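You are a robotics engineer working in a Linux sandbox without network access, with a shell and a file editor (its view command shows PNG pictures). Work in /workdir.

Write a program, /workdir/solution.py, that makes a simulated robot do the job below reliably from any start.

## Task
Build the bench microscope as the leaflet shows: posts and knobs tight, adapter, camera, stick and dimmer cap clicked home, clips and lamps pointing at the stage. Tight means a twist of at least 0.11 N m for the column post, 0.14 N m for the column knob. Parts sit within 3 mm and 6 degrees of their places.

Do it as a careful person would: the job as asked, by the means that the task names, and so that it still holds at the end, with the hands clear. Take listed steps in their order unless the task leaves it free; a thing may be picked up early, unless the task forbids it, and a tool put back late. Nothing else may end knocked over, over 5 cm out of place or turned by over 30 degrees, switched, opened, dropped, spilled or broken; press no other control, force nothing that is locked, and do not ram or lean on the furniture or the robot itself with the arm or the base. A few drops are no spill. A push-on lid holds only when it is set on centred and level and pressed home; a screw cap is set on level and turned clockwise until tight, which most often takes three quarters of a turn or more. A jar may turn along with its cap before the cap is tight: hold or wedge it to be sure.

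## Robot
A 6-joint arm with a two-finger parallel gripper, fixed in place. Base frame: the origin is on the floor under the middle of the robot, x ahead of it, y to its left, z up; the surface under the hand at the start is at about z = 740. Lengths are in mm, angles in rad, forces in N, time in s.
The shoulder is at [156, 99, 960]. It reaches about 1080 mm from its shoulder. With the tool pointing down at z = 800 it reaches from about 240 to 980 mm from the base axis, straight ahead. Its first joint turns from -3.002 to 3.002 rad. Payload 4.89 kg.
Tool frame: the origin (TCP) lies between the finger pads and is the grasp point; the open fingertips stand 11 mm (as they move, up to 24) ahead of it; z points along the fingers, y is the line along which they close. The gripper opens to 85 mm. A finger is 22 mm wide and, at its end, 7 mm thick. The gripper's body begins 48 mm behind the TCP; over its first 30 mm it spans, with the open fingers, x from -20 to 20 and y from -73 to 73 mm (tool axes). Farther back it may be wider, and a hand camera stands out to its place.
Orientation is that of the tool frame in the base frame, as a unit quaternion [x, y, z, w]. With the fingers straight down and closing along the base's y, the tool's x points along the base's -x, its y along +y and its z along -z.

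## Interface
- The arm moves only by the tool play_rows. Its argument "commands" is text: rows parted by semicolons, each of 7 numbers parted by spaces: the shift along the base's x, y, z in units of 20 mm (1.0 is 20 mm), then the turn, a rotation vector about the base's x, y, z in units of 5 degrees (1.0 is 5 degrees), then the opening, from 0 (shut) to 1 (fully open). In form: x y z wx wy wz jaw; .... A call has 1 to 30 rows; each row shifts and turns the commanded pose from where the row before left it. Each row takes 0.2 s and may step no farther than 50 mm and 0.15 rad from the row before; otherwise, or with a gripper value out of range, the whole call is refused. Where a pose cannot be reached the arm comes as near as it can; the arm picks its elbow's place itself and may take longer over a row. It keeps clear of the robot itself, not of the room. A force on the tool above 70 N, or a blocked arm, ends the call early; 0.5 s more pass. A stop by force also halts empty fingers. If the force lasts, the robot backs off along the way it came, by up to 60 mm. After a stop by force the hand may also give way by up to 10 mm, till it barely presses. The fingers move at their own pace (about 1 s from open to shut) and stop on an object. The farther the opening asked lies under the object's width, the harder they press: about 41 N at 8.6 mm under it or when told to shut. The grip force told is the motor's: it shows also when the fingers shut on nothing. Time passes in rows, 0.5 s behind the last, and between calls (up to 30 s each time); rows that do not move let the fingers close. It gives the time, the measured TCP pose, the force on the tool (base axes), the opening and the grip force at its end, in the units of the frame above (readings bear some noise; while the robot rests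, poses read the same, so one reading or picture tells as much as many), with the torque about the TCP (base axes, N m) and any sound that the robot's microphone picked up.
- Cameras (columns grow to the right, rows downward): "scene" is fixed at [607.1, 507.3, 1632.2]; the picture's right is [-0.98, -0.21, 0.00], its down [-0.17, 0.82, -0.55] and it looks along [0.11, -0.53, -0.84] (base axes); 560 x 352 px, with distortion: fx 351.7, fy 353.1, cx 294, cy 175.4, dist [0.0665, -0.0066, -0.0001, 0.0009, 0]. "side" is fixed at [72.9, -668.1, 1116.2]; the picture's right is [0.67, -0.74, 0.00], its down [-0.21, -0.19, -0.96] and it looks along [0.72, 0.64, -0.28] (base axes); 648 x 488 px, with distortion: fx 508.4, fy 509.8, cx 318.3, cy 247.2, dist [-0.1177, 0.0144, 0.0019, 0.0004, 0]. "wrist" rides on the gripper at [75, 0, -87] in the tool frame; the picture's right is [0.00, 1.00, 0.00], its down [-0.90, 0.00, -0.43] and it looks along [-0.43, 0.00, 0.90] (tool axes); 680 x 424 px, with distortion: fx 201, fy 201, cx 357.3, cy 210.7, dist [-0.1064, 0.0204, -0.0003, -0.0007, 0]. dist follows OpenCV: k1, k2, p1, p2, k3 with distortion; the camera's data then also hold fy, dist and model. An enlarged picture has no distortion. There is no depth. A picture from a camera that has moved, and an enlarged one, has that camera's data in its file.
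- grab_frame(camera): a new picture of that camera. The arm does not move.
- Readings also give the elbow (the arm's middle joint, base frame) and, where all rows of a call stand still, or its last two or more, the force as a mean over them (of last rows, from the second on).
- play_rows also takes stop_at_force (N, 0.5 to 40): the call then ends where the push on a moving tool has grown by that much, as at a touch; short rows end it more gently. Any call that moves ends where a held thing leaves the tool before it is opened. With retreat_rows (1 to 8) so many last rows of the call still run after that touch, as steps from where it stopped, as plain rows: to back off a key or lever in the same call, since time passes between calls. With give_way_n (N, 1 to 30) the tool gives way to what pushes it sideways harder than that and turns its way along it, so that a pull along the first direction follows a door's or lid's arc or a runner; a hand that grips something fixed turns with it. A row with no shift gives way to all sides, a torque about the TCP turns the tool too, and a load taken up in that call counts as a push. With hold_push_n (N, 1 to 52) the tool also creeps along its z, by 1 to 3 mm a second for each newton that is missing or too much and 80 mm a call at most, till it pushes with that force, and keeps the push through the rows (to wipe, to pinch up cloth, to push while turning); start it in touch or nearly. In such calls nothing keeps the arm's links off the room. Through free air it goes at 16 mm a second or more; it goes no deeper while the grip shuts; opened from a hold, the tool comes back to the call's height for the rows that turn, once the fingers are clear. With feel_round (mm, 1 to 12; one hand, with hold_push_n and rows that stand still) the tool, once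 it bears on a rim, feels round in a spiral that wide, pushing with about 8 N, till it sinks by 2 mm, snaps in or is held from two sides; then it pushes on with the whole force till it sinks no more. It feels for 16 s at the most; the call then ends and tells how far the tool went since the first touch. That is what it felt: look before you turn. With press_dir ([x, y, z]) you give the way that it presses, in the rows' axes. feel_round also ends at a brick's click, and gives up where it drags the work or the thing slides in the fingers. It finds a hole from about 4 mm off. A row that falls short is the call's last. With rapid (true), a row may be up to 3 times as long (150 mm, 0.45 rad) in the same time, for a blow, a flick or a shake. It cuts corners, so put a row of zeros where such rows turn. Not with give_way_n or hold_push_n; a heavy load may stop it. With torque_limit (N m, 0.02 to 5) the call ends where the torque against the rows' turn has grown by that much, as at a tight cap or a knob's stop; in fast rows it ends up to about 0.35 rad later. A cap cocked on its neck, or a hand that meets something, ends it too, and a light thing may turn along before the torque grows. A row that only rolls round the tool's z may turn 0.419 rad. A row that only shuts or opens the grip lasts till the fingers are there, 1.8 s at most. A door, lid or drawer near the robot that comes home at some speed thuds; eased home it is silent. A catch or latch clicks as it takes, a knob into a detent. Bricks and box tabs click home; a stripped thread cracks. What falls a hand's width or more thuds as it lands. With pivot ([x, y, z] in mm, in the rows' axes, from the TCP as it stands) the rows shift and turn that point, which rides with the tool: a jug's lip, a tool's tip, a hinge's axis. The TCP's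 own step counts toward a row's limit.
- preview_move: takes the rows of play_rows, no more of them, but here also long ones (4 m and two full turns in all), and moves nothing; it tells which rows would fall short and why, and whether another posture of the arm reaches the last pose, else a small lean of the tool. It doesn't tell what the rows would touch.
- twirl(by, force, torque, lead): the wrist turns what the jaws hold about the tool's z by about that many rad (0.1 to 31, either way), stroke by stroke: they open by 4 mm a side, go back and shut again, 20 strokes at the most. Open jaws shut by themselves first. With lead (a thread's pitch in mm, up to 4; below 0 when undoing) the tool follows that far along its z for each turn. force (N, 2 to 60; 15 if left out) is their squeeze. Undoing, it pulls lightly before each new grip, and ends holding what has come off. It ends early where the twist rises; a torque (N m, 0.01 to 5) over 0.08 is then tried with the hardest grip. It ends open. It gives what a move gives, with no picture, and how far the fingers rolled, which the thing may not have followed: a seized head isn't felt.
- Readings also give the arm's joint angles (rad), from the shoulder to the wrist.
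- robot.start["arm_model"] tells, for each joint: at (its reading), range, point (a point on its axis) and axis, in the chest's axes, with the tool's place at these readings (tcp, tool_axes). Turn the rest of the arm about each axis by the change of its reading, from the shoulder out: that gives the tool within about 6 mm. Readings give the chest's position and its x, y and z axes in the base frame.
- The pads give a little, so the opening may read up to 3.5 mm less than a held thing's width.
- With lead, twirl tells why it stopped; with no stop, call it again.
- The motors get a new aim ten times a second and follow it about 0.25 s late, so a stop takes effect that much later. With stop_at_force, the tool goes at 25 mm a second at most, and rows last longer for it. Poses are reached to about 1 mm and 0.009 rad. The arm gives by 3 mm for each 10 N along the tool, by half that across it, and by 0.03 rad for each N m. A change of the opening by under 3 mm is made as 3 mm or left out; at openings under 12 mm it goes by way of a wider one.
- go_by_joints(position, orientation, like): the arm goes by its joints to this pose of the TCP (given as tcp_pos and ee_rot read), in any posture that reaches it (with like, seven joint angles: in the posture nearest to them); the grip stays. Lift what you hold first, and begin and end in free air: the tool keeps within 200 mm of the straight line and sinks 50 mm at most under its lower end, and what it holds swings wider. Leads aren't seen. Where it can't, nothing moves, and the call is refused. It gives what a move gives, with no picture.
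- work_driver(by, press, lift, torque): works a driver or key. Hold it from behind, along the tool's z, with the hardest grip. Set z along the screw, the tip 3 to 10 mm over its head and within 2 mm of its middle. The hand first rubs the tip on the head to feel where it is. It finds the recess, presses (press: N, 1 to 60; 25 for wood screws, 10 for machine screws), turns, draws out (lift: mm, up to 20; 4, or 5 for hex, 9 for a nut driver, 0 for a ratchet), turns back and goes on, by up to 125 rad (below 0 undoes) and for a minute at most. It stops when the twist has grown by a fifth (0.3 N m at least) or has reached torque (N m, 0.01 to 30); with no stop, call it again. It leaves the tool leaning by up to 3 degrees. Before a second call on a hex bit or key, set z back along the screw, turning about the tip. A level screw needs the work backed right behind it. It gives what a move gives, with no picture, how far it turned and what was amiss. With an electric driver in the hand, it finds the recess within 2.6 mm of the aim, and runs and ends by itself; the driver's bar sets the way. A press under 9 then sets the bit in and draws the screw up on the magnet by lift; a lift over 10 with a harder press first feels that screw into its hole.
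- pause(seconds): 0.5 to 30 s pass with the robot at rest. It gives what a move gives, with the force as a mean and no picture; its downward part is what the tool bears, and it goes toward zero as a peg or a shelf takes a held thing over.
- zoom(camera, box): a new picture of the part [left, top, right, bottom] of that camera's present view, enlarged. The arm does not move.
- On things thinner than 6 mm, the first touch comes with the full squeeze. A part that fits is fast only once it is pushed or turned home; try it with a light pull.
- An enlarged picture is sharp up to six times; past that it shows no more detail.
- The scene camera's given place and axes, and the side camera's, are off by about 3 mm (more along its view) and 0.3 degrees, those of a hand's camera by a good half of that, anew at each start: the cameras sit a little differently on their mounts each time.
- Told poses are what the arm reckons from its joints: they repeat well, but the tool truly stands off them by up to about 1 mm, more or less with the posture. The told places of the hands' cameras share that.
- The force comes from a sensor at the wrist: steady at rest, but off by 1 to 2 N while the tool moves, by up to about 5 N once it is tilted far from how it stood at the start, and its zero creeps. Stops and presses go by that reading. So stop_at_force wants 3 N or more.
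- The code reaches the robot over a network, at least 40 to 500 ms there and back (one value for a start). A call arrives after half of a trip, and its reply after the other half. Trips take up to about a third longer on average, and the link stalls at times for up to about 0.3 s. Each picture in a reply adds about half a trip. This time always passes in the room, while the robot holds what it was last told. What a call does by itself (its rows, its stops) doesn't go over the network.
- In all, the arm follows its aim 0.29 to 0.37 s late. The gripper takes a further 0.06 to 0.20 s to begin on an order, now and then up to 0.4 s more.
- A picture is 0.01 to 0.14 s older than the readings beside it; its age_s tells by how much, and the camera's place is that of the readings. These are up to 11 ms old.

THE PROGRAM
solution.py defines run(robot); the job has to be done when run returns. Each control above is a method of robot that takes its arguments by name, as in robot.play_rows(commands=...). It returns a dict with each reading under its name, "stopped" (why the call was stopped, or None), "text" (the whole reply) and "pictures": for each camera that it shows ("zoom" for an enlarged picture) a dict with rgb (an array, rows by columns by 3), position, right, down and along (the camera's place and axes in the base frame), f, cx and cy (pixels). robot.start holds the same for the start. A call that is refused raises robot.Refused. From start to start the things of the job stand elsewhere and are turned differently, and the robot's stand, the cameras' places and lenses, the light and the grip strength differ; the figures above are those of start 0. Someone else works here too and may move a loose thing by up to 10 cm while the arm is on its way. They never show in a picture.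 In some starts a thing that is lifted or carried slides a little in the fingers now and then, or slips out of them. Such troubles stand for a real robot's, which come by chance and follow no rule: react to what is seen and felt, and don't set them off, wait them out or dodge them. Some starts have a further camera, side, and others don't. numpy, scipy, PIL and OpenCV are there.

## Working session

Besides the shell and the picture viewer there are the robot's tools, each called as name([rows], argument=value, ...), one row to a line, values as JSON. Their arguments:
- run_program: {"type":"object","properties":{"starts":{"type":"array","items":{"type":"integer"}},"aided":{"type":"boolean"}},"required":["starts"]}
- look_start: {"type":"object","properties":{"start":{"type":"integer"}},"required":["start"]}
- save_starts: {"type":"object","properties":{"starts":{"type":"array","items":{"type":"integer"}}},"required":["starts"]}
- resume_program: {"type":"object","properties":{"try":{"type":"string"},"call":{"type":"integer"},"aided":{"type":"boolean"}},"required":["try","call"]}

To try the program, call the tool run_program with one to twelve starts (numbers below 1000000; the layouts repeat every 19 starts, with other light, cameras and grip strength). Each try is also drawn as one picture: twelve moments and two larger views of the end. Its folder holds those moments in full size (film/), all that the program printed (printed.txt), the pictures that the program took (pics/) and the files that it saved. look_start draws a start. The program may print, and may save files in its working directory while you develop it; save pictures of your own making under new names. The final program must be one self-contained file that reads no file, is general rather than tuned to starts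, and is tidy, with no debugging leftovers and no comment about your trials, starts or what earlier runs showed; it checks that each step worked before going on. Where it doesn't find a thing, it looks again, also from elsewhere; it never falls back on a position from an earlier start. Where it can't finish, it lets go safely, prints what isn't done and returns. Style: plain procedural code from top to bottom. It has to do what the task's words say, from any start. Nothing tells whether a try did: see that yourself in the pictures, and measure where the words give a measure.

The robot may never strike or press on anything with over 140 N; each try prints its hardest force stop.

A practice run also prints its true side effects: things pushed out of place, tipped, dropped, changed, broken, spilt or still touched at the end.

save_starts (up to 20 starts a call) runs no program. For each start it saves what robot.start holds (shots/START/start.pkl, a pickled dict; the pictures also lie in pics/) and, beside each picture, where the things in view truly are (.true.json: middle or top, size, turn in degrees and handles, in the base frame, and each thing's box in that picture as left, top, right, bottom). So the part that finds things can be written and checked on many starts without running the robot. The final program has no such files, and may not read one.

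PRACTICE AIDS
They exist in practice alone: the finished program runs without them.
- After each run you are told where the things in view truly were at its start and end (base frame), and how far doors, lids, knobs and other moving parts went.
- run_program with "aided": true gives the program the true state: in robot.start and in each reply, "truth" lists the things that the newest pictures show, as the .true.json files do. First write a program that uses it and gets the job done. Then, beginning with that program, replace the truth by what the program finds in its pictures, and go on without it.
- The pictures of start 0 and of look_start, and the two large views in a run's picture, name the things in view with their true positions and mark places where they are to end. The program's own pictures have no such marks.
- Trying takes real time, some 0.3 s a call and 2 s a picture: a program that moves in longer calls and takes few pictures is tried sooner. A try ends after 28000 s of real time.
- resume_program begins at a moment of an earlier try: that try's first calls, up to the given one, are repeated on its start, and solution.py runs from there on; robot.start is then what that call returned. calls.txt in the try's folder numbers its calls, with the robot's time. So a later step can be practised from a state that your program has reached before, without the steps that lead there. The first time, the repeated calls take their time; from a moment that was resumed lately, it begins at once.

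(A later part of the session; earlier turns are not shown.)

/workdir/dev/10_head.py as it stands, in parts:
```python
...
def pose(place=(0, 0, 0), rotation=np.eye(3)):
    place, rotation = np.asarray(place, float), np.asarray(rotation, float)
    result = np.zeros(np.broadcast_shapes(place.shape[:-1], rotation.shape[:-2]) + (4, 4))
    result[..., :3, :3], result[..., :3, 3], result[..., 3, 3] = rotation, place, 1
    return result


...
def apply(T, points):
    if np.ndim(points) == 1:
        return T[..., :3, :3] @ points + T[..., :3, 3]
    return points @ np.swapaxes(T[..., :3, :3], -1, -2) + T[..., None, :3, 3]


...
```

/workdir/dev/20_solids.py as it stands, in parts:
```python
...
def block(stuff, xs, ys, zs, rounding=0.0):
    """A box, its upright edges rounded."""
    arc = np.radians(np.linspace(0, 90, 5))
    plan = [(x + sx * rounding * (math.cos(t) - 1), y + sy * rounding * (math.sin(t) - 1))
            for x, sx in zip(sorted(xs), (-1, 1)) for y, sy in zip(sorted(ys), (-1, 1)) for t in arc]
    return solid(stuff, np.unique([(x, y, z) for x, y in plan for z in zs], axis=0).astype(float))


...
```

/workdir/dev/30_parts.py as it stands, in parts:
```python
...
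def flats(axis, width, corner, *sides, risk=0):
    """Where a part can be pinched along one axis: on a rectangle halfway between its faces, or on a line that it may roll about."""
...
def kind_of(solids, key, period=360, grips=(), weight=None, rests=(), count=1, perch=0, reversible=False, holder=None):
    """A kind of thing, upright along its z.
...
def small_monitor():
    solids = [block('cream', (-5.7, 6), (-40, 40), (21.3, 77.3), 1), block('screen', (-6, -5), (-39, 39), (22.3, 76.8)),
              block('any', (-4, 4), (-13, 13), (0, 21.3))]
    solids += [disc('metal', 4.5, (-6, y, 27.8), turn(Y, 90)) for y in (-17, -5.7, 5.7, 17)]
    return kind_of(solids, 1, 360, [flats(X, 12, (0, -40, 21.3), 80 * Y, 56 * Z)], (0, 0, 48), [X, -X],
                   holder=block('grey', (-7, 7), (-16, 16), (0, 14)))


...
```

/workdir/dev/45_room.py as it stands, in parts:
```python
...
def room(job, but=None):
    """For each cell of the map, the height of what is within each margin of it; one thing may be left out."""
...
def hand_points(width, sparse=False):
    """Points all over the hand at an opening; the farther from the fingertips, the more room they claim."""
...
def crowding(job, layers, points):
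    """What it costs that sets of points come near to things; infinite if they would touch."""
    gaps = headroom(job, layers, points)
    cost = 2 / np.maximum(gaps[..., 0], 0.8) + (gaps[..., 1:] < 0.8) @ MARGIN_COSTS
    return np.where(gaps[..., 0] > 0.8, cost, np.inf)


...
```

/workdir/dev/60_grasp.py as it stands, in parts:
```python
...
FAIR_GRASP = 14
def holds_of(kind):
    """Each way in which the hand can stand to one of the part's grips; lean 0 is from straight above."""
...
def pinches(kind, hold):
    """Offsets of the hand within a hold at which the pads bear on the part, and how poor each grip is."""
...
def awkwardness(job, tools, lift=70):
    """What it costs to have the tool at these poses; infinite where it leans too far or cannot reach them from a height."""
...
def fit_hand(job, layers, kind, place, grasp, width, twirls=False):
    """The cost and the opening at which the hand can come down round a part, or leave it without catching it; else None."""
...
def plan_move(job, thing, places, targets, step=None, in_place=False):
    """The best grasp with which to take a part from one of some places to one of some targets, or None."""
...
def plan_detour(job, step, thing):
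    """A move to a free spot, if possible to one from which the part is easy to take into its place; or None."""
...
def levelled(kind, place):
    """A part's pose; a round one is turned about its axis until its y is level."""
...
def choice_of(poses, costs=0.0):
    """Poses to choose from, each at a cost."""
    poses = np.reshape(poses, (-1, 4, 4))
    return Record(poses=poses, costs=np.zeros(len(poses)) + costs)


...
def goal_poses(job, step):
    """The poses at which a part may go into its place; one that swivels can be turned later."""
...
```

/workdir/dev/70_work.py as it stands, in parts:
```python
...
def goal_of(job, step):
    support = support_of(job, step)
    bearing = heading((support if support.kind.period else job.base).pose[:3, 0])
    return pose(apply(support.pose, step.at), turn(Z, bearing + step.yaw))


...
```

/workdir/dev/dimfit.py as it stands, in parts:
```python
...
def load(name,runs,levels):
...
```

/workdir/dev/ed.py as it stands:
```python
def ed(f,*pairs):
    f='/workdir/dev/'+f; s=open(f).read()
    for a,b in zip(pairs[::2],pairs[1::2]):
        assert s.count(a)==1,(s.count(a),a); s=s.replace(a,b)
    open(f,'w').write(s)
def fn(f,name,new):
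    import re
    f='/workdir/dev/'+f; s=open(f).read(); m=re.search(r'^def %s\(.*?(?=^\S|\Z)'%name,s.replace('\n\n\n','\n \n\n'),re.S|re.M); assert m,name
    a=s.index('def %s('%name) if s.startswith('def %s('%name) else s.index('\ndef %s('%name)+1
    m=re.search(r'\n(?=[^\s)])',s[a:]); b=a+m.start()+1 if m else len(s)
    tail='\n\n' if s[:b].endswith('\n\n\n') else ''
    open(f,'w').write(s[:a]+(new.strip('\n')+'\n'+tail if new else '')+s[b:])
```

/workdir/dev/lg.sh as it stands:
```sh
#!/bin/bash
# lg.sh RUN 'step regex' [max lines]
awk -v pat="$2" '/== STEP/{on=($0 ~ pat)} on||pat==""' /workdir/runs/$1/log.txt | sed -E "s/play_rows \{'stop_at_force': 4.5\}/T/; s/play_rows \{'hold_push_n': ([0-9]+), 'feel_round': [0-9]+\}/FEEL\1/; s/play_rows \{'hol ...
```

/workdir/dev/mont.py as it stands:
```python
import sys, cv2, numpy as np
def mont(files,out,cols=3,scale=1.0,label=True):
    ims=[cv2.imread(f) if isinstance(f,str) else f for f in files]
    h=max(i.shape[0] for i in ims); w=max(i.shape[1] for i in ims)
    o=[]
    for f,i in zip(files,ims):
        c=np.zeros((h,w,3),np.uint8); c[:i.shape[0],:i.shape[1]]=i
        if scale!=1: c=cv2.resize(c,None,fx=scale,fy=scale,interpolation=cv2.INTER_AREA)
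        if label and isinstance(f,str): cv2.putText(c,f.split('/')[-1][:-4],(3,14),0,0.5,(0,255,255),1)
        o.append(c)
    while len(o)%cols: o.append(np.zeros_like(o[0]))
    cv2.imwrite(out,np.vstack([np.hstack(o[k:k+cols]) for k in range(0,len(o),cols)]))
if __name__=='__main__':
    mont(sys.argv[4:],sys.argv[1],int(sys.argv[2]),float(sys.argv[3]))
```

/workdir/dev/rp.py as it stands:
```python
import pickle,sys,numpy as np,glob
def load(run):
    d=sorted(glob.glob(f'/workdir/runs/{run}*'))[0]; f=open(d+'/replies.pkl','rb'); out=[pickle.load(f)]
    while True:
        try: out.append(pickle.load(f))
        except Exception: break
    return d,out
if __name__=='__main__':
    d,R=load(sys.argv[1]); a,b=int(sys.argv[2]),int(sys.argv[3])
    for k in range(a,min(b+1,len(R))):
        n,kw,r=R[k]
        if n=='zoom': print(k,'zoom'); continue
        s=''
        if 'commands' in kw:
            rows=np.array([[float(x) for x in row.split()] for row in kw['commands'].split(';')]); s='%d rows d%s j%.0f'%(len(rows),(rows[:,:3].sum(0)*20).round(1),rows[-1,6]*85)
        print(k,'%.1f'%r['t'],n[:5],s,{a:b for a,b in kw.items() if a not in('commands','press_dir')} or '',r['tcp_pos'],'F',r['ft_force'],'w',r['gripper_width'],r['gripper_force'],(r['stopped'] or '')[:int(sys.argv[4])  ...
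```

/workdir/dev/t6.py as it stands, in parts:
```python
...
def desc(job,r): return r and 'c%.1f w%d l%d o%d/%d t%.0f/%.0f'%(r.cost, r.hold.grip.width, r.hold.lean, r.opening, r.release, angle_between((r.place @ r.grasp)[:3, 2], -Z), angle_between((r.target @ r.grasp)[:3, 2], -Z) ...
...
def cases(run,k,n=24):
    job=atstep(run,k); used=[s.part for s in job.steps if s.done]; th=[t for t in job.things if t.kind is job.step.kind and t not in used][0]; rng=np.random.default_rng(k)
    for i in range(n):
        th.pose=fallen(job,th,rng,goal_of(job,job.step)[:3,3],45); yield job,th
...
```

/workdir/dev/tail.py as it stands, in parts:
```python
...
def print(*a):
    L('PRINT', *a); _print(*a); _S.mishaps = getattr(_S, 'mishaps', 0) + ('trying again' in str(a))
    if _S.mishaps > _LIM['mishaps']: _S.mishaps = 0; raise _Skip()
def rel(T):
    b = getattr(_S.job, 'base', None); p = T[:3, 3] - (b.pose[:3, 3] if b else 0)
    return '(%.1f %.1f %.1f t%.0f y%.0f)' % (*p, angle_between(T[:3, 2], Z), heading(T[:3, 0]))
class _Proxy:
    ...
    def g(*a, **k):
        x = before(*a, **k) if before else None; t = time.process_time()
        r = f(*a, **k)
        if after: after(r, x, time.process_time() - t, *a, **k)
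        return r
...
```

```bash
cd /workdir/dev; cat tail.py t6.py t4.py; cat lib.py
```

```text
# ======== development harness ========
import os, pickle, time, traceback, resource, glob
_T0 = time.time()
_LOG = open('log.txt', 'w'); _S = Record(t=0, job=None, n=0, pics=0)
_print = print
def L(*a): _print('%4.0f c%d p%d' % (_S.t, _S.n, _S.pics), *a, file=_LOG, flush=True)
class _Abort(BaseException): pass
class _Skip(BaseException): pass
_LIM = dict(zip(('real', 'mishaps'), map(float, open('/workdir/dev/limits.txt').read().split())))
def print(*a):
    L('PRINT', *a); _print(*a); _S.mishaps = getattr(_S, 'mishaps', 0) + ('trying again' in str(a))
    if _S.mishaps > _LIM['mishaps']: _S.mishaps = 0; raise _Skip()
def rel(T):
    b = getattr(_S.job, 'base', None); p = T[:3, 3] - (b.pose[:3, 3] if b else 0)
    return '(%.1f %.1f %.1f t%.0f y%.0f)' % (*p, angle_between(T[:3, 2], Z), heading(T[:3, 0]))
class _Proxy:
    def __init__(s, robot): s.robot = robot; s.start = robot.start; s.Refused = robot.Refused; s.f = open('replies.pkl', 'wb'); pickle.dump({k: v for k, v in robot.start.items()}, s.f)
    def __getattr__(s, name):
        def call(**kw):
            if _S.n > 1 and time.time() - _S.t0 > _LIM['real']: raise _Abort('out of real time')
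            if _S.n == 1: _S.t0 = time.time()
            r = getattr(s.robot, name)(**kw); _S.t = r.get('t', _S.t); _S.n += 1; _S.pics += name == 'zoom'
            c = dict(r); c['pictures'] = {k: {a: b for a, b in v.items() if a != 'rgb'} for k, v in r.get('pictures', {}).items()}
            pickle.dump((name, kw, c), s.f); s.f.flush()
            if name != 'zoom' and (r['stopped'] or name == 'twirl' or 'hold_push_n' in kw or r.get('heard')):
                L('   ', name, {k: v for k, v in kw.items() if k not in ('commands', 'press_dir')}, (np.array(r['tcp_pos']) - _S.job.base.pose[:3, 3]).round(1) if hasattr(_S.job, 'base') else r['tcp_pos'], 'F', r['ft_force'], 'w', r['gripper_width'], (r['stopped'] or '')[:90].replace('the force on the tool changed by as much as was asked', 'TOUCH')[:60], [r[k] for k in ('heard', 'fingers rolled', 'the tool went since the first touch') if k in r])
            return r
        return call
def _wrap(name, before=None, after=None):
    f = globals()[name]
    def g(*a, **k):
        x = before(*a, **k) if before else None; t = time.process_time()
        r = f(*a, **k)
        if after: after(r, x, time.process_time() - t, *a, **k)
        return r
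    globals()[name] = g
def _save(job):
    _S.k = getattr(_S, 'k', 0) + 1
    pickle.dump(dict(things=[(t.kind.name, t.pose, getattr(t, 'belief', 0)) for t in job.things], slabs=[t.pose for t in job.slabs], mount=job.mount_error, floor=job.floor.astype(np.float16), pics=_S.pics, views=len(job.views)), open('stock%d.pkl' % _S.k, 'wb'))
_fits = []
_wrap('begin', after=lambda r, *a: setattr(_S, 'job', r))
_wrap('refine', after=lambda r, *a, **k: _fits.append(r) or _fits.__delitem__(slice(0, -8)))
_wrap('find_base', after=lambda r, x, c, job: L('base', r.pose[:3, 3].round(1), '%.2f' % r.belief))
_wrap('calibrate', after=lambda r, x, c, job, *a: L('cal', ['%.2f' % f.edges for f in _fits[-4:]], job.base.pose[:3, 3].round(1), job.mount_error[:3, 3].round(1)))
_wrap('take_stock', after=lambda r, x, c, job, *a: (_save(job), L('STOCK cpu %.0f' % c, ' '.join('%s:%.2f' % (t.kind.name.split()[-1], t.belief) for t in job.things[2:]), 'MISSING', [n for n, k in list(job.kinds.items())[3:] if sum(t.kind is k for t in job.things) < k.count])))
def _state(job, step):
    k = job.steps.index(step)
    pickle.dump(dict(k=k, call=_S.n, things=[(t.kind.name, t.pose, getattr(t, 'belief', 0)) for t in job.things], slabs=[t.pose for t in job.slabs], mount=job.mount_error, floor=job.floor.astype(np.float16), colours=job.colours.astype(np.float16), holders=job.holders,
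                     parts=[job.things.index(s.part) if s.done else None for s in job.steps]), open('state%02d.pkl' % (19 if os.path.exists('state18.pkl') else k), 'wb'))
    L('== STEP', k, step.kind.name, 'cpu %.0f real %.0f mem %d' % (time.process_time(), time.time() - _T0, resource.getrusage(0).ru_maxrss / 1024))
_complete = complete
def complete(job, step):
    _state(job, step); _S.mishaps = 0
    try: return _complete(job, step)
    except _Skip: L('SKIPPED'); let_go(job); return False
_wrap('inspect', before=lambda job, t, *a: t.pose, after=lambda r, x, c, job, t, *a: L('inspect' if t.kind is job.step.kind else 'support', r, '%.2f' % t.belief, rel(t.pose), 'moved %.1f' % np.linalg.norm(middle_of(t) - apply(x, t.kind.middle)), 'misfit %.1f %.1f %.1f %.1f' % misfit(job, job.step, t.pose) if misfit(job, job.step, t.pose)[0] < 15 and t.kind is job.step.kind else ''))
_wrap('plan_move', after=lambda r, x, c, *a, **k: L('plan %.1fs' % c, r and 'cost %.1f w%d lean %d open %d/%d tilt %.0f/%.0f at %s to %s' % (r.cost, r.hold.grip.width, r.hold.lean, r.opening, r.release, angle_between((r.place @ r.grasp)[:3, 2], -Z), angle_between((r.target @ r.grasp)[:3, 2], -Z), r.grasp[:3, 3].round(1), rel(r.target))))
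_wrap('pick', after=lambda r, x, c, job, t, plan: L('picked w %.1f last look q%.2f s%.2f' % (job.width, _fits[-1].quality, _fits[-1].shown), (_fits[-1].pose - plan.place)[:3, 3].round(1), 'err', (t.grip - inverse(plan.grasp))[:3, 3].round(1)))
_wrap('check_grip', before=lambda job: job.held.grip, after=lambda r, x, c, job: L('grip', 'SLIP' if r else 'ok', 'w %.1f' % job.width, ' '.join('%.2f' % f.quality for f in _fits[-5:]), (apply(job.held.grip, job.held.kind.middle) - apply(x, job.held.kind.middle)).round(1), np.degrees(Rotation.from_matrix(job.held.grip[:3, :3] @ x[:3, :3].T).as_rotvec()).round(1)))
_wrap('sighted', after=lambda r, x, c, job, step, target: L('sighted e%.2f s%.2f' % (_fits[-1].edges, _fits[-1].shown), (r - target)[:3, 3].round(1)))
_wrap('sink', after=lambda r, x, c, job, step, tool: L('sink', r, 'off', (job.tool - tool)[:3, 3].round(1), 'F', job.force))
_wrap('press_home', after=lambda r, x, c, job, step, t: L('pressed', step.fast))
_run = run
def _resume(robot):
    d, k, last = open('/workdir/dev/resume.txt').read().split(); d = '/workdir/runs/' + d
    s = pickle.load(open('%s/state%02d.pkl' % (d, int(k)), 'rb')); now = robot.start
    robot.start = pickle.load(open(d + '/replies.pkl', 'rb')); robot.f.seek(0); robot.f.truncate(); pickle.dump(robot.start, robot.f); job = begin(robot); robot.start = now
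    job.things = [Record(kind=job.kinds[n], pose=T, belief=b) for n, T, b in s['things']]; job.base = job.things[0]
    job.slabs = [Record(kind=job.kinds['mat'], pose=s['slabs'][0]), job.base]; job.mount_error = s['mount']; job.floor = s['floor'].astype(np.float32); job.colours = s['colours'].astype(np.float32)
    job.table = job.base.pose[2, 3] - BASE_OVER_TABLE; job.map_middle = job.base.pose[:2, 3]; job.views = [0]; job.kit = job.things[1]; job.holders = s['holders']
    for step, p in zip(job.steps, s['parts']):
        if p is not None: step.part, step.done, step.fast = job.things[p], True, True
    note(job, robot.pause(seconds=0.5)); job.aim = job.tool; job.jaw = min(job.width, 85); _save(job)
    for step in job.steps[int(k):int(last) + 1]:
        if not complete(job, step): L('FAILED'); break
    let_go(job); print([step.kind.name for step in job.steps if not step.done])
def run(robot):
    try: (_resume if robot.start.get('t', 0) > 1 else _run)(_Proxy(robot))
    except _Abort as x: L('ABORT', x); _print('test cut short:', x)
    except Exception: L(traceback.format_exc()); _print(traceback.format_exc()[-600:])
    L('END cpu %.0f' % time.process_time())
"""python t6.py RUN k... : share of fallen poses near the goal for which no move can be planned"""
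from lib import *
def desc(job,r): return r and 'c%.1f w%d l%d o%d/%d t%.0f/%.0f'%(r.cost, r.hold.grip.width, r.hold.lean, r.opening, r.release, angle_between((r.place @ r.grasp)[:3, 2], -Z), angle_between((r.target @ r.grasp)[:3, 2], -Z))
def fallen(job,th,rng,centre,spread_):
    kind=th.kind; h=job.floor.copy(); heap(job,h,np.vstack([apply(t.pose,t.kind.points) for t in job.things if t is not th])); h=cv2.dilate(h,np.ones((2,2))).ravel()
    downs=[d for d in kind.rests[1:]]+([-Z] if np.ptp(kind.corners[kind.corners[:, 2] < 0.1, :2], axis=0).min() > 0.9 * kind.weight[2] else [])
    if kind.name=='stage clip': downs=downs[:2]*3+downs[2:4]
    if kind.name=='column knob': downs=downs[1:]
    if kind.name=='camera': downs=downs[:2]+[-Z]
    for _ in range(3000):
        R=turn(Z,rng.uniform(0,360))@rotation_onto(downs[rng.integers(len(downs))],-Z); p=centre+rng.normal(size=3)*spread_*(1,1,0)
        T=pose(p-R@kind.middle,R); P=apply(T,kind.points); under=h[map_cells(job,P)]; T[2,3]+=np.max(under-P[:,2]); P=apply(T,kind.points)
        touch=P[P[:,2]-under<1.5][:,:2]; w=apply(T,kind.weight)[:2]
        if P[:,2].min()-ground(job,w[None]*1.0 if 0 else np.r_[w,0][None])[0]<9 and len(touch)>2:
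            hull=cv2.convexHull(touch.astype(np.float32))
            if cv2.pointPolygonTest(hull,(float(w[0]),float(w[1])),True)>-3: return T
def anyplan(job,th):
    here=choice_of(levelled(th.kind,th.pose))
    return plan_move(job, th, here, spun(th.kind, waiting_poses(job, th, 2, [-th.pose[2, :3]]))) or plan_move(job, th, here, spun(th.kind, waiting_poses(job, th, 2)))
def cases(run,k,n=24):
    job=atstep(run,k); used=[s.part for s in job.steps if s.done]; th=[t for t in job.things if t.kind is job.step.kind and t not in used][0]; rng=np.random.default_rng(k)
    for i in range(n):
        th.pose=fallen(job,th,rng,goal_of(job,job.step)[:3,3],45); yield job,th
if __name__=='__main__':
  for k in map(int,sys.argv[2:]):
    t0=time.time(); bad=[]; costs=[]
    for job,th in cases(sys.argv[1],k):
        p=anyplan(job,th)
        if p is None: bad.append('(%d %d)'%tuple((middle_of(th)-job.base.pose[:3,3])[:2]))
        else: costs.append(p.cost)
    print(k,th.kind.name,'none %d/24'%len(bad),'median cost %.0f'%np.median(costs),'%.0fs'%(time.time()-t0),' '.join(bad),flush=True)
from t5 import *
def rel(job,T): return '(%.0f %.0f %.0f t%.0f y%.0f)' % (*(T[:3,3]-job.base.pose[:3,3]), angle_between(T[:3, 2], Z), heading(T[:3, 0]))
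def desc(job,r): return r and 'c%.1f w%d l%d o%d/%d t%.0f/%.0f'%(r.cost, r.hold.grip.width, r.hold.lean, r.opening, r.release, angle_between((r.place @ r.grasp)[:3, 2], -Z), angle_between((r.target @ r.grasp)[:3, 2], -Z))
V='-v' in sys.argv; C='-c' in sys.argv
def simulate(i,last=19):
    job=loaded(i); job.views=None
    if i not in RUNS:
        job.things=[job.base]+[g for g in job.gt if g.kind.grips and g.kind.name!='camera']+[t for t in job.things[1:] if not t.kind.grips or t.kind.name=='camera']; job.floor=ground(job,map_points(job,1)).astype(np.float32)
    t00=time.time(); out=[]; job.plans=[]
    for step in job.steps[:last]:
        job.step=step
        used=[s.part for s in job.steps if s.done]; c=[t for t in job.things if t.kind is step.kind and t not in used]
        if not c: out.append('no '+step.kind.name); continue
        thing=max(c,key=lambda t:getattr(t,'belief',0)); t0=time.time(); s=step.kind.name+' '+rel(job,thing.pose); odd=False; goal=goal_of(job,step)
        for k in range(4):
            plan=direct=plan_move(job,thing,choice_of(levelled(thing.kind,thing.pose)),goal_poses(job,step),step)
            if direct is None or direct.cost>FAIR_GRASP+2:
                odd=True; detour=plan_detour(job,step,thing); s+=' | [direct %s]'%(direct and '%.1f'%direct.cost)
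                if direct is None or detour and max(detour.cost,detour.onward)<direct.cost-2: plan=detour
            if plan is None: s+=' NONE'; break
            thing.pose=plan.target; job.plans.append((step,plan))
            if plan is direct:
                s+=' | '+desc(job,plan); odd|=plan.cost>13
                if abs(misfit(job,step,plan.target)[3])>3 or (plan.hold.lean and (step.twist or step.clicks)):
                    yaw=misfit(job,step,plan.target)[3]*step.swivels
                    p2=plan_move(job,thing,choice_of(plan.target),choice_of(pose(plan.target[:3,3],turn(Z,-yaw)@plan.target[:3,:3])),step,True); s+=' | adjust %.0f '%yaw+str(desc(job,p2)); odd|=p2 is None
                break
            s+=' park '+desc(job,plan)+rel(job,plan.target)
        thing.pose=goal; step.part=thing; step.done=True
        if V or odd: out.append(s+' %.0fs'%(time.time()-t0))
    print('L%d %.0fs'%(i,time.time()-t00),*out,sep='\n   ',flush=True); return job
if __name__=='__main__':
    for i in map(int,[a for a in sys.argv[1:] if a[0]!='-']): simulate(i,4 if C else 19)
import pickle,sys,time,glob,os
for _f in sorted(glob.glob('/workdir/dev/[0-9][0-9]_*.py')): exec(compile(open(_f).read(),_f,'exec'))
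import mont; DBG=0
def show(T): return '%s tilt %.1f yaw %.1f'%(T[:3,3].round(1),angle_between(T[:3,2],Z),heading(T[:3,0]))
KINDS=catalogue()
def mkjob():
    return Record(kinds=KINDS,mount_error=np.eye(4),random=np.random.default_rng(0),things=[],slabs=[],mirages=[],failures=[],step=None,steps=[],room=None,held=None,holders=None,arm=read_arm(pickle.load(open('/workdir/shots/0/start.pkl','rb'))),colours=np.ones((len(STUFFS),32768),np.float32))
def lv(job,path):
    c=pickle.load(open(path,'rb')); job.tool=pose(c['tcp'],c['R']); job.width=c['w']; v=view_of(job,c); v.name=path; return v
def draw(v,things,centre=None,half=150,scale=2,gamma=0.7):
    im=cv2.resize(v.image[:,:,::-1],None,fx=scale,fy=scale,interpolation=cv2.INTER_CUBIC); im=(255*(im/255.)**gamma).astype(np.uint8)
    for t in things:
        uv=(project(v,apply(t.pose,outline(t.kind,apply(inverse(t.pose),v.pose[:3,3]),500)[:,:3]))[0]+0.5)*scale-0.5
        for a in uv:
            if abs(a).max()<5000: cv2.circle(im,(int(a[0]*16),int(a[1]*16)),9,(255,0,255),-1,cv2.LINE_AA,4)
    if centre is not None:
        c=(project(v,centre)[0]*scale).clip(-500,3000).astype(int)
        im=cv2.copyMakeBorder(im,1000,3000,1000,3000,0)[c[1]+1000-half:c[1]+1000+half,c[0]+1000-half:c[0]+1000+half].copy()
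    return im
NAMES={'small monitor':'monitor','mount adapter':'adapter'}
def layout(i,which='lr'):
    job=mkjob(); job.base,job.mount_error=pickle.load(open('/workdir/dev/cal.pkl','rb'))[i]
    job.truth=pickle.load(open(f'/workdir/data/{i}/truth.pkl','rb'))[1]
    job.views=[lv(job,f'/workdir/data/{i}/{c}{k}.pkl') for k in range(8) for c in which]
    P=grid(job.base[:3,3]+vec(15,0,-18),140,330,8); P=P[np.abs(P[:,1]-job.base[1,3])>100]; px=[]
    for v in job.views:
        uv=project(v,P[in_sight(v,P,[])])[0].astype(int); px.append(v.image[uv[:,1],uv[:,0]])
    job.mat=np.median(np.vstack(px),0); job.colours=colour_table(job.mat); job.base=Record(kind=KINDS['base'],pose=job.base); job.things=[job.base]; job.slabs=[Record(kind=KINDS['mat'],pose=job.base.pose@pose((15,0,-18))),job.base]; job.table=job.base.pose[2,3]-26; job.map_middle=job.base.pose[:2,3]
    return job
def versus(job,f):
    ts=[t for t in job.truth if NAMES.get(t['name'],t['name'])==f.kind.name]
    if not ts: return None
    c=apply(f.pose,f.kind.middle); t=min(ts,key=lambda t:np.linalg.norm(c-t['centre']))
    tl=angle_between(f.pose[:3,2],Z)
    return np.linalg.norm(c-t['centre']),abs(tl-t['tilt']) if f.kind.name!='spacer tube' else min(abs(tl-t['tilt']),abs(180-tl-t['tilt']))
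def gt(i): return [Record(kind=KINDS[n],pose=T) for n,T in pickle.load(open(f'/workdir/data/{i}/gt.pkl','rb'))]
def crops(job,t,n=4,half=110,scale=1.6,things=None):
    c=apply(t.pose,t.kind.middle); vs=[v for v in job.views if in_picture(v,project(v,c)[0],10)]
    vs=sorted(vs,key=lambda v:-project(v,c)[1])[:n]
    ims=[draw(v,things or [t],c,half,half/t.kind.radius/project(v,c)[1]*0.8) for v in vs]
    return ims+[np.zeros((2*half,2*half,3),np.uint8)]*(n-len(ims))
import rp
def runview(job,d,R,k):
    r=R[k][2]; p=dict(r['pictures']['zoom']); p['rgb']=cv2.imread(sorted(glob.glob(d+'/pics/*_zoom.png'),key=lambda f:int(f.split('/')[-1].split('_')[0]))[sum(x[0]=='zoom' for x in R[1:k])])[:,:,::-1].copy()
    j=k
    while R[j][0]=='zoom': j-=1
    r=R[j][2]; job.tool=pose(r['tcp_pos'],Rotation.from_quat(r['ee_rot']).as_matrix()); job.width=r['gripper_width']; v=view_of(job,p); v.k=k; return v
def fromrun(run,n=1):
    d,R=rp.load(run); job=mkjob(); s=pickle.load(open(f'{d}/stock{n}.pkl','rb')); job.mount_error=s['mount']; job.d,job.R=d,R
    job.slabs=[Record(kind=KINDS['mat'],pose=s['slabs'][0]),Record(kind=KINDS['base'],pose=s['slabs'][1])]; job.base=job.slabs[1]
    job.table=job.base.pose[2,3]-26; job.map_middle=job.base.pose[:2,3]; job.floor=s['floor'].astype(np.float32); job.steps=leaflet(KINDS)
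    job.zooms=[k for k in range(1,len(R)) if R[k][0]=='zoom']
    job.views=[runview(job,d,R,k) for k in job.zooms[s['pics']-s.get('views',24):s['pics']]]
    job.found=[Record(kind=KINDS[a],pose=T,belief=b) for a,T,b in s['things'][1:] if a in KINDS]; job.things=[job.base]
    around = apply(job.base.pose, grid(-BASE_OVER_MAT * Z, 130, 300, 8))
    pixels = [view.image[tuple(project(view, around[in_sight(view, around, job.things)])[0].astype(int).T[::-1])] for view in job.views]
    if pixels: job.mat=np.median(np.vstack(pixels), 0); job.colours = colour_table(job.mat)
    else: job.colours=pickle.load(open(sorted(glob.glob(d+'/state*.pkl'))[0],'rb'))['colours'].astype(np.float32)
    job.lens=R[0]['pictures']['wrist']; job.mount=inverse(pose(R[0]['tcp_pos'],Rotation.from_quat(R[0]['ee_rot']).as_matrix()))@camera_pose(job.lens); job.width=85
    job.kit=refine(job, job.kinds['cleaning kit'], shifted(job.slabs[0].pose,-8*Z), job.views, [], (8, 5, 3, 2), vec(8, 8, 0.01, 0.01, 0.01, 1)); job.kit.belief=1
    job.rel=lambda T:'(%.1f %.1f %.1f t%.1f y%.0f)'%(*(T[:3,3]-job.base.pose[:3,3]),angle_between(T[:3,2],Z),heading(T[:3,0]))
    return job
def heightpic(job,h,things=()):
    im=cv2.applyColorMap(((h-job.table).clip(0,100)/100)**0.6*255*1.0 if 0 else (((h-job.table).clip(0,100)/100)**0.6*255).astype(np.uint8),cv2.COLORMAP_TURBO)
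    for t in things: im.reshape(-1,3)[map_cells(job,apply(t.pose,t.kind.points))]=255
    return im[::-1,::-1].copy()
def atstep(run,k):
    """job as at the beginning of step k, with helper job.pic(n)"""
    d,R=rp.load(run); job=mkjob(); s=pickle.load(open('%s/state%02d.pkl'%(d,k),'rb')); job.d,job.R=d,R
    job.things=[Record(kind=KINDS[n],pose=T,belief=b) for n,T,b in s['things']]; job.base=job.things[0]
    job.slabs=[Record(kind=KINDS['mat'],pose=s['slabs'][0]),job.base]; job.mount_error=s['mount']; job.floor=s['floor'].astype(np.float32); job.colours=s['colours'].astype(np.float32)
    job.table=job.base.pose[2,3]-26; job.map_middle=job.base.pose[:2,3]; job.steps=leaflet(KINDS); job.step=job.steps[k]
    job.kit=next((t for t in job.things if t.kind.name=='cleaning kit'),None); job.holders=s.get('holders',np.zeros((0,3)))
    for st,p in zip(job.steps,s['parts']):
        if p is not None: st.part,st.done,st.fast=job.things[p],True,True
    job.zooms=[j for j in range(1,len(R)) if R[j][0]=='zoom']; job.pic=lambda n: runview(job,d,R,job.zooms[n-1])
    job.lens=R[0]['pictures']['wrist']; job.mount=inverse(pose(R[0]['tcp_pos'],Rotation.from_quat(R[0]['ee_rot']).as_matrix()))@camera_pose(job.lens); job.width=85
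    job.rel=lambda T:'(%.1f %.1f %.1f t%.1f y%.0f)'%(*(T[:3,3]-job.base.pose[:3,3]),angle_between(T[:3,2],Z),heading(T[:3,0]))
    return job
```

```bash
cd /workdir/dev; export OMP_NUM_THREADS=1 OPENBLAS_NUM_THREADS=1
python - <<'E'
import json,glob
for f in sorted(glob.glob('/workdir/shots/*/pics/*scene*.true.json'))[:3]:
    d=json.load(open(f)); 
    for t in (d if isinstance(d,list) else d.get('things',d)):
        if 'monitor' in str(t.get('name')) or 'stick' in str(t.get('name')): print(t)
E
python - <<'E'
from ed import *
ed('30_parts.py',"return kind_of(solids, 1, 360, [flats(X, 12, (0, -40, 21.3), 80 * Y, 56 * Z)], (0, 0, 48), [X, -X],\n                   holder=block('grey', (-7, 7), (-16, 16), (0, 14)))",
"grips = [flats(X, 12, (0, -40, 21.3), 80 * Y, 56 * Z), flats(Y, 80, (-5, 0, 21.3), 10 * X, 56 * Z, risk=2),\n             flats(Y, 26, (-4, 0, 0), 8 * X, 21 * Z, risk=4)]\n    return kind_of(solids, 1, 360, grips, (0, 0, 48), [X, -X], holder=block('grey', (-7, 7), (-16, 16), (0, 14)))")
E
cat > t7.py <<'E'
"""python t7.py RUN n k... : whole recovery chain for fallen parts"""
from t6 import *
def chain(job,th):
    step=job.step; s=''
    for k in range(4):
        plan=direct=plan_move(job,th,choice_of(levelled(th.kind,th.pose)),goal_poses(job,step),step)
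        if direct is None or direct.cost>FAIR_GRASP+2:
            detour=plan_detour(job,step,th)
            if direct is None or detour and max(detour.cost,detour.onward)<direct.cost-2: plan=detour
        if plan is None: return False,s+' NONE'
        s+=' | '+desc(job,plan)
        if plan is direct: return True,s
        th.pose=plan.target; s+=job.rel(plan.target)
    return False,s+' LOOP'
if __name__=='__main__':
  V='-v' in sys.argv
  for k in map(int,[a for a in sys.argv[3:] if a[0]!='-']):
    t0=time.time(); n=0
    for job,th in cases(sys.argv[1],k,int(sys.argv[2])):
        r=job.rel(th.pose); ok,s=chain(job,th); n+=ok
        if V or not ok: print('  ',r,s,flush=True)
    print(k,th.kind.name,'ok',n,'%.0fs'%(time.time()-t0),flush=True)
E
timeout 550 python t7.py 021_start59 8 17 -v
```

```text
{'name': 'small monitor', 'centre': [847.0, -232.0, 787.0], 'size': [80.0, 12.0, 78.0], 'yaw': -90.0, 'tilt': 0, 'foot_top_z': [748.0, 826.0], 'box': [263, 99, 274, 130]}
{'name': 'small monitor', 'centre': [747.0, -232.0, 787.0], 'size': [80.0, 12.0, 78.0], 'yaw': -90.0, 'tilt': 0, 'foot_top_z': [748.0, 826.0], 'box': [251, 112, 267, 142]}
{'name': 'small monitor', 'centre': [847.0, -232.0, 787.0], 'size': [80.0, 12.0, 78.0], 'yaw': -90.0, 'tilt': 0, 'foot_top_z': [748.0, 826.0], 'box': [316, 112, 340, 140]}
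   (-38.7 56.1 6.2 t90.0 y160)  | c9.6 w80 l330 o85/85 t60/30
   (-73.2 129.6 6.2 t90.0 y120)  | c8.9 w80 l270 o85/85 t0/0(-74.3 -192.8 -11.9 t90.0 y160) | c8.4 w80 l270 o85/85 t0/0(-74.3 -192.8 -11.9 t90.0 y160) | c8.4 w80 l270 o85/85 t0/0(-74.3 -192.8 -11.9 t90.0 y160) | c8.4 w80 l270 o85/85 t0/0(-74.3 -192.8 -11.9 t90.0 y160) LOOP
   (58.1 187.0 -11.8 t90.0 y-156)  | c8.8 w80 l105 o85/85 t15/15(-57.3 -172.5 -12.0 t90.0 y-60) | c13.8 w80 l330 o85/85 t60/30
   (137.5 164.6 -11.6 t90.0 y68)  | c9.6 w80 l105 o85/85 t15/15(-1.7 -219.2 -11.9 t90.0 y-20) | c8.4 w80 l90 o85/85 t0/0(-1.7 -219.2 -11.9 t90.0 y-20) | c8.4 w80 l90 o85/85 t0/0(-1.7 -219.2 -11.9 t90.0 y-20) | c8.4 w80 l90 o85/85 t0/0(-1.7 -219.2 -11.9 t90.0 y-20) LOOP
   (37.5 100.1 -11.6 t90.0 y-60)  | c9.1 w80 l75 o85/85 t15/15(-1.7 -219.2 -11.9 t90.0 y-20) | c8.4 w80 l90 o85/85 t0/0(-1.7 -219.2 -11.9 t90.0 y-20) | c8.4 w80 l90 o85/85 t0/0(-1.7 -219.2 -11.9 t90.0 y-20) | c8.4 w80 l90 o85/85 t0/0(-1.7 -219.2 -11.9 t90.0 y-20) LOOP
   (182.6 134.4 -11.8 t90.0 y-132)  | c7.2 w80 l270 o85/85 t0/0(-57.3 -172.5 -12.0 t90.0 y-60) | c13.8 w80 l330 o85/85 t60/30
   (112.6 138.6 -11.6 t90.0 y-67)  | c9.2 w80 l75 o85/85 t15/15(-1.7 -219.2 -11.9 t90.0 y-20) | c8.4 w80 l90 o85/85 t0/0(-1.7 -219.2 -11.9 t90.0 y-20) | c8.4 w80 l90 o85/85 t0/0(-1.7 -219.2 -11.9 t90.0 y-20) | c8.4 w80 l90 o85/85 t0/0(-1.7 -219.2 -11.9 t90.0 y-20) LOOP
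   (129.9 -22.4 -11.8 t90.0 y62)  | c7.8 w80 l270 o85/85 t0/0(-57.3 -172.5 -12.0 t90.0 y-60) | c13.8 w80 l330 o85/85 t60/30
17 monitor ok 4 32s
```

```bash
cd /workdir/dev; export OMP_NUM_THREADS=1 OPENBLAS_NUM_THREADS=1
cat > e.py <<'E'
from t7 import *
job,th=next(cases('021_start59',17,1)); kind=th.kind; layers=room(job,th); goal=goal_of(job,job.step)
print(job.rel(goal))
for hold in holds_of(kind):
    if hold.grip.width==80 and hold.lean in (0,15,30,45,315,330,345):
        off,c=pinches(kind,hold); g=hold.pose@pose(off)
        a=awkwardness(job,(goal@hold.pose)[None],84)[0]
        cr=crowding(job,layers,apply(goal@g,hand_points(86,True)))
        ok=[fit_hand(job,layers,kind,goal,g[i],80) for i in np.argsort(cr+c)[:3]]
        print(hold.key,(goal@hold.pose)[:3,2].round(2),(goal@hold.pose)[:3,0].round(2),'awk %.1f'%a,len(c),np.isfinite(cr).sum(),'%.1f'%(cr+c).min(),ok)
E
python e.py
```

```text
(43.6 59.4 92.9 t0.0 y0)
(1, np.int64(0), 0) [ 0.  0. -1.] [-1. -0.  0.] awk 0.0 516 516 3.9 [(np.float64(0.7415800657075389), 85), (np.float64(0.7400801827388717), 85), (np.float64(0.7431965703164265), 85)]
(1, np.int64(15), 0) [-0.26 -0.   -0.97] [-0.97 -0.    0.26] awk 0.1 378 372 3.9 [(np.float64(0.7423553685949351), 85), (np.float64(0.7408449968753246), 85), (np.float64(0.7470289097709237), 85)]
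(1, np.int64(30), 0) [-0.5  -0.   -0.87] [-0.87 -0.    0.5 ] awk 0.5 366 345 3.7 [(np.float64(0.7893758151659401), 85), (np.float64(0.7956391044229915), 85), (np.float64(0.7901591052241985), 85)]
(1, np.int64(45), 0) [-0.71 -0.   -0.71] [-0.71 -0.    0.71] awk inf 431 377 3.6 [None, None, None]
(1, np.int64(315), 0) [ 0.71  0.   -0.71] [-0.71 -0.   -0.71] awk inf 430 69 6.1 [None, None, (np.float64(4.015378044486606), 85)]
(1, np.int64(330), 0) [ 0.5   0.   -0.87] [-0.87 -0.   -0.5 ] awk 0.5 366 171 4.6 [(np.float64(1.8298441789706568), 85), (np.float64(1.9009245987428758), 85), (np.float64(1.8720845510272843), 85)]
(1, np.int64(345), 0) [ 0.26  0.   -0.97] [-0.97 -0.   -0.26] awk 0.1 378 322 4.0 [(np.float64(1.011863454307774), 85), (np.float64(1.008755329156597), 85), (np.float64(0.7718342216877988), 85)]
(1, np.int64(0), 1) [ 0.  0. -1.] [1. 0. 0.] awk inf 516 516 3.9 [None, None, None]
(1, np.int64(15), 1) [ 0.26  0.   -0.97] [0.97 0.   0.26] awk inf 378 321 3.9 [None, None, None]
(1, np.int64(30), 1) [ 0.5   0.   -0.87] [0.87 0.   0.5 ] awk inf 366 171 4.6 [None, None, None]
(1, np.int64(45), 1) [ 0.71  0.   -0.71] [0.71 0.   0.71] awk inf 430 69 5.8 [None, None, None]
(1, np.int64(315), 1) [-0.71 -0.   -0.71] [ 0.71  0.   -0.71] awk inf 431 377 3.6 [None, None, None]
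(1, np.int64(330), 1) [-0.5  -0.   -0.87] [ 0.87  0.   -0.5 ] awk inf 366 345 3.7 [None, None, None]
(1, np.int64(345), 1) [-0.26 -0.   -0.97] [ 0.97  0.   -0.26] awk inf 378 372 3.9 [None, None, None]
```

```bash
cd /workdir/dev; export OMP_NUM_THREADS=1 OPENBLAS_NUM_THREADS=1
python - <<'E'
from ed import *
ed('30_parts.py',"flats(Y, 26, (-4, 0, 0), 8 * X, 21 * Z, risk=4)]","flats(Z, 77.3, (-4, -13, 38.65), 8 * X, 26 * Y, risk=2)]",
"(0, 0, 48), [X, -X], holder","(0, 0, 48), [Y, -Y, X, -X], holder")
ed('t6.py',"    if kind.name=='column knob'","    if kind.name=='monitor': downs=downs[2:]\n    if kind.name=='column knob'")
E
timeout 550 python t7.py 021_start59 10 17 -v
```

```text
   (-38.7 56.1 6.2 t90.0 y160)  | c9.6 w80 l330 o85/85 t60/30
   (-73.2 129.6 6.2 t90.0 y120)  | c12.7 w77 l240 o83/83 t60/30(-62.8 -176.4 22.0 t90.0 y40) | c4.4 w12 l330 o22/22 t60/30
   (58.1 187.0 -11.8 t90.0 y-156)  | c12.0 w77 l330 o83/83 t30/60(-13.2 -176.4 22.0 t90.0 y140) | c2.3 w12 l270 o22/22 t0/0(-62.9 -176.4 22.0 t90.0 y-140) | c4.9 w12 l330 o22/22 t60/30
   (137.5 164.6 -11.6 t90.0 y68)  | c9.6 w80 l105 o85/85 t15/15(-1.7 -219.2 -11.9 t90.0 y-20) | c11.9 w77 l150 o83/83 t30/60(-62.8 -235.6 22.0 t90.0 y-40) | c2.2 w12 l270 o22/22 t0/0(-62.9 -176.4 22.0 t90.0 y-140) | c4.9 w12 l330 o22/22 t60/30
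   (37.5 100.1 -11.6 t90.0 y-60)  | c14.2 w77 l150 o83/83 t30/60(-37.9 -167.3 22.0 t90.0 y0) | c4.5 w12 l330 o22/22 t60/30
   (182.6 134.4 -11.8 t90.0 y-132)  | c8.6 w80 l270 o85/85 t0/0(-74.3 -192.8 -12.0 t90.0 y-20) | c12.1 w77 l330 o83/83 t30/60(-13.2 -176.4 22.0 t90.0 y140) | c2.3 w12 l270 o22/22 t0/0(-62.9 -176.4 22.0 t90.0 y-140) | c4.9 w12 l330 o22/22 t60/30
   (112.6 138.6 -11.6 t90.0 y-67)  | c9.2 w80 l75 o85/85 t15/15(-1.7 -219.2 -11.9 t90.0 y-20) | c11.9 w77 l150 o83/83 t30/60(-62.8 -235.6 22.0 t90.0 y-40) | c2.2 w12 l270 o22/22 t0/0(-62.9 -176.4 22.0 t90.0 y-140) | c4.9 w12 l330 o22/22 t60/30
   (129.9 -22.4 -11.8 t90.0 y62)  | c9.3 w80 l270 o85/85 t0/0(-74.3 -192.8 -12.0 t90.0 y-20) | c12.1 w77 l330 o83/83 t30/60(-13.2 -176.4 22.0 t90.0 y140) | c2.3 w12 l270 o22/22 t0/0(-62.9 -176.4 22.0 t90.0 y-140) | c4.9 w12 l330 o22/22 t60/30
   (118.8 40.8 -11.8 t90.0 y-8)  | c10.5 w77 l330 o83/83 t30/60(-71.5 -225.3 22.0 t90.0 y120) | c4.5 w12 l330 o22/22 t60/30
   (53.4 196.0 -11.6 t90.0 y-171)  | c11.6 w77 l150 o83/83 t30/60(-62.8 -235.6 22.0 t90.0 y-40) | c2.2 w12 l270 o22/22 t0/0(-62.9 -176.4 22.0 t90.0 y-140) | c4.9 w12 l330 o22/22 t60/30
17 monitor ok 10 119s
```

```bash
cd /workdir/dev; export OMP_NUM_THREADS=1 OPENBLAS_NUM_THREADS=1
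./lg.sh 021_start67 'STEP 9 ' 70 200 | cut -c1-190; ls /workdir/runs/021_start67/ | head -50
```

```text
c926 p320 == STEP 9 side lamp cpu 268 real 2549 mem 343
c934 p323 inspect True 0.51 (48.4 -2.1 8.8 t89 y148) moved 0.5 
c934 p323 plan 0.1s None
c934 p323 plan 1.6s cost 13.8 w18 lean 330 open 28/54 tilt 60/30 at [ -0. -14.5 38.5] to (30.0 74.0 -11.0 t0 y-123)
c934 p323 plan 0.1s None
c934 p323 plan 1.5s cost 14.3 w18 lean 60 open 28/54 tilt 30/60 at [ 0. 17.9 33.3] to (30.0 74.0 -11.0 t0 y-48)
c934 p323 plan 0.0s None
c934 p323 plan 1.4s cost 14.3 w18 lean 60 open 28/54 tilt 30/60 at [ 0. 17.9 33.3] to (30.0 74.0 -11.0 t0 y-48)
c934 p323 plan 0.0s None
c934 p323 plan 1.4s cost 14.4 w18 lean 60 open 28/54 tilt 30/60 at [ 0. 17.9 33.3] to (30.0 74.0 -11.0 t0 y-48)
c934 p323 plan 0.0s None
c934 p323 plan 1.3s cost 14.4 w18 lean 330 open 28/54 tilt 60/30 at [ -0. -14.5 38.5] to (30.0 74.0 -11.0 t0 y-123)
c934 p323 plan 0.1s None
c934 p323 plan 1.3s cost 14.1 w18 lean 330 open 28/54 tilt 60/30 at [ -0. -14.5 38.5] to (30.0 74.0 -11.0 t0 y-123)
c934 p323 plan 0.1s None
c934 p323 plan 1.1s cost 14.5 w18 lean 60 open 28/54 tilt 30/60 at [ 0. 17.9 33.3] to (30.0 74.0 -11.0 t0 y-48)
c934 p323 plan 0.0s None
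c934 p323 plan 1.1s cost 14.5 w8 lean 330 open 18/44 tilt 61/30 at [ -4.7 -17.6 51.3] to (30.0 74.0 -11.0 t0 y-123)
c934 p323 plan 0.1s None
c934 p323 plan 0.1s None
c934 p323 plan 0.1s None
c934 p323 PRINT side lamp: there is no room to take the side lamp; trying again
c985 p348 STOCK cpu 13 cap:0.78 plate:0.90 clip:0.74 clip:0.75 post:0.60 post:0.62 tube:0.87 tube:0.87 lamp:0.73 arm:0.68 camera:0.56 monitor:0.64 light:0.61 lens:0.67 adapter:0.68 knob:0.63
c991 p351 inspect True 0.52 (48.6 -2.3 8.6 t88 y148) moved 0.6 
c991 p351 plan 0.1s None
c991 p351 plan 1.5s cost 14.3 w18 lean 60 open 28/54 tilt 30/60 at [ 0. 17.9 33.3] to (30.0 74.0 -11.0 t0 y-48)
c991 p351 plan 0.0s None
c991 p351 plan 1.5s cost 14.3 w18 lean 60 open 28/54 tilt 30/60 at [ 0. 17.9 33.3] to (30.0 74.0 -11.0 t0 y-48)
c991 p351 plan 0.0s None
c991 p351 plan 1.4s cost 14.4 w18 lean 60 open 28/54 tilt 30/60 at [ 0. 17.9 33.3] to (30.0 74.0 -11.0 t0 y-48)
c991 p351 plan 0.0s None
c991 p351 plan 1.3s cost 14.5 w18 lean 60 open 28/54 tilt 30/60 at [ 0. 17.9 33.3] to (30.0 74.0 -11.0 t0 y-48)
c991 p351 plan 0.0s None
c991 p351 plan 1.2s cost 14.5 w8 lean 330 open 18/44 tilt 61/30 at [ -4.7 -17.6 51.3] to (30.0 74.0 -11.0 t0 y-123)
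c991 p351 plan 0.1s None
c991 p351 plan 1.2s cost 14.5 w18 lean 330 open 28/54 tilt 60/30 at [ -0. -14.5 38.5] to (30.0 74.0 -11.0 t0 y-123)
c991 p351 plan 0.1s None
c991 p351 plan 1.2s cost 13.8 w18 lean 330 open 28/54 tilt 60/30 at [ -0. -14.5 38.5] to (30.0 74.0 -11.0 t0 y-123)
c991 p351 plan 0.1s None
c991 p351 plan 1.1s cost 14.1 w18 lean 330 open 28/54 tilt 60/30 at [ -0. -14.5 38.5] to (30.0 74.0 -11.0 t0 y-123)
c991 p351 plan 0.1s None
c991 p351 plan 0.1s None
c991 p351 plan 0.1s None
c991 p351 PRINT side lamp: there is no room to take the side lamp; trying again
c1042 p376 STOCK cpu 14 cap:0.78 plate:0.90 clip:0.74 clip:0.75 post:0.60 post:0.62 tube:0.87 tube:0.87 lamp:0.73 arm:0.69 camera:0.54 monitor:0.63 light:0.56 lens:0.65 adapter:0.69 knob:0.6
c1049 p379 inspect True 0.53 (48.5 -2.4 8.8 t89 y149) moved 0.3 
c1049 p379 plan 0.1s None
c1049 p379 plan 1.5s cost 14.3 w18 lean 60 open 28/54 tilt 30/60 at [ 0. 17.9 33.3] to (30.0 74.0 -11.0 t0 y-48)
c1049 p379 plan 0.0s None
c1049 p379 plan 1.4s cost 14.3 w18 lean 60 open 28/54 tilt 30/60 at [ 0. 17.9 33.3] to (30.0 74.0 -11.0 t0 y-48)
c1049 p379 plan 0.0s None
c1049 p379 plan 1.4s cost 14.4 w18 lean 60 open 28/54 tilt 30/60 at [ 0. 17.9 33.3] to (30.0 74.0 -11.0 t0 y-48)
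c1049 p379 plan 0.0s None
c1049 p379 plan 1.3s cost 14.4 w18 lean 330 open 28/54 tilt 60/30 at [ -0. -14.5 38.5] to (30.0 74.0 -11.0 t0 y-123)
c1049 p379 plan 0.1s None
c1049 p379 plan 1.2s cost 13.8 w18 lean 330 open 28/54 tilt 60/30 at [ -0. -14.5 38.5] to (30.0 74.0 -11.0 t0 y-123)
c1049 p379 plan 0.1s None
c1049 p379 plan 1.2s cost 14.1 w18 lean 330 open 28/54 tilt 60/30 at [ -0. -14.5 38.5] to (30.0 74.0 -11.0 t0 y-123)
c1049 p379 plan 0.1s None
c1049 p379 plan 1.1s cost 14.5 w18 lean 60 open 28/54 tilt 30/60 at [ 0. 17.9 33.3] to (30.0 74.0 -11.0 t0 y-48)
c1049 p379 plan 0.0s None
c1049 p379 plan 1.0s cost 14.5 w8 lean 330 open 18/44 tilt 61/30 at [ -4.7 -17.6 51.3] to (30.0 74.0 -11.0 t0 y-123)
c1049 p379 plan 0.1s None
c1049 p379 plan 0.1s None
c1049 p379 plan 0.1s None
c1049 p379 PRINT side lamp: there is no room to take the side lamp; trying again
c1100 p404 STOCK cpu 17 cap:0.78 plate:0.90 clip:0.74 clip:0.75 post:0.60 post:0.62 tube:0.87 tube:0.87 lamp:0.73 arm:0.67 camera:0.55 monitor:0.62 light:0.61 lens:0.66 adapter:0.69 knob:0.6
c1108 p407 inspect True 0.52 (48.6 -2.3 8.5 t88 y148) moved 0.5 
c1108 p407 plan 0.1s None
c1108 p407 plan 1.4s cost 14.3 w18 lean 60 open 28/54 tilt 30/60 at [ 0. 17.9 33.3] to (30.0 74.0 -11.0 t0 y-48)
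calls.txt
film
film.png
log.txt
pics
printed.txt
replies.pkl
solution.py
state00.pkl
state01.pkl
state02.pkl
state03.pkl
state04.pkl
state05.pkl
state06.pkl
state07.pkl
state08.pkl
state09.pkl
stock1.pkl
stock10.pkl
stock11.pkl
stock12.pkl
stock13.pkl
stock14.pkl
stock15.pkl
stock16.pkl
stock17.pkl
stock18.pkl
stock19.pkl
stock2.pkl
stock20.pkl
stock21.pkl
stock22.pkl
stock3.pkl
stock4.pkl
stock5.pkl
stock6.pkl
stock7.pkl
stock8.pkl
stock9.pkl
```

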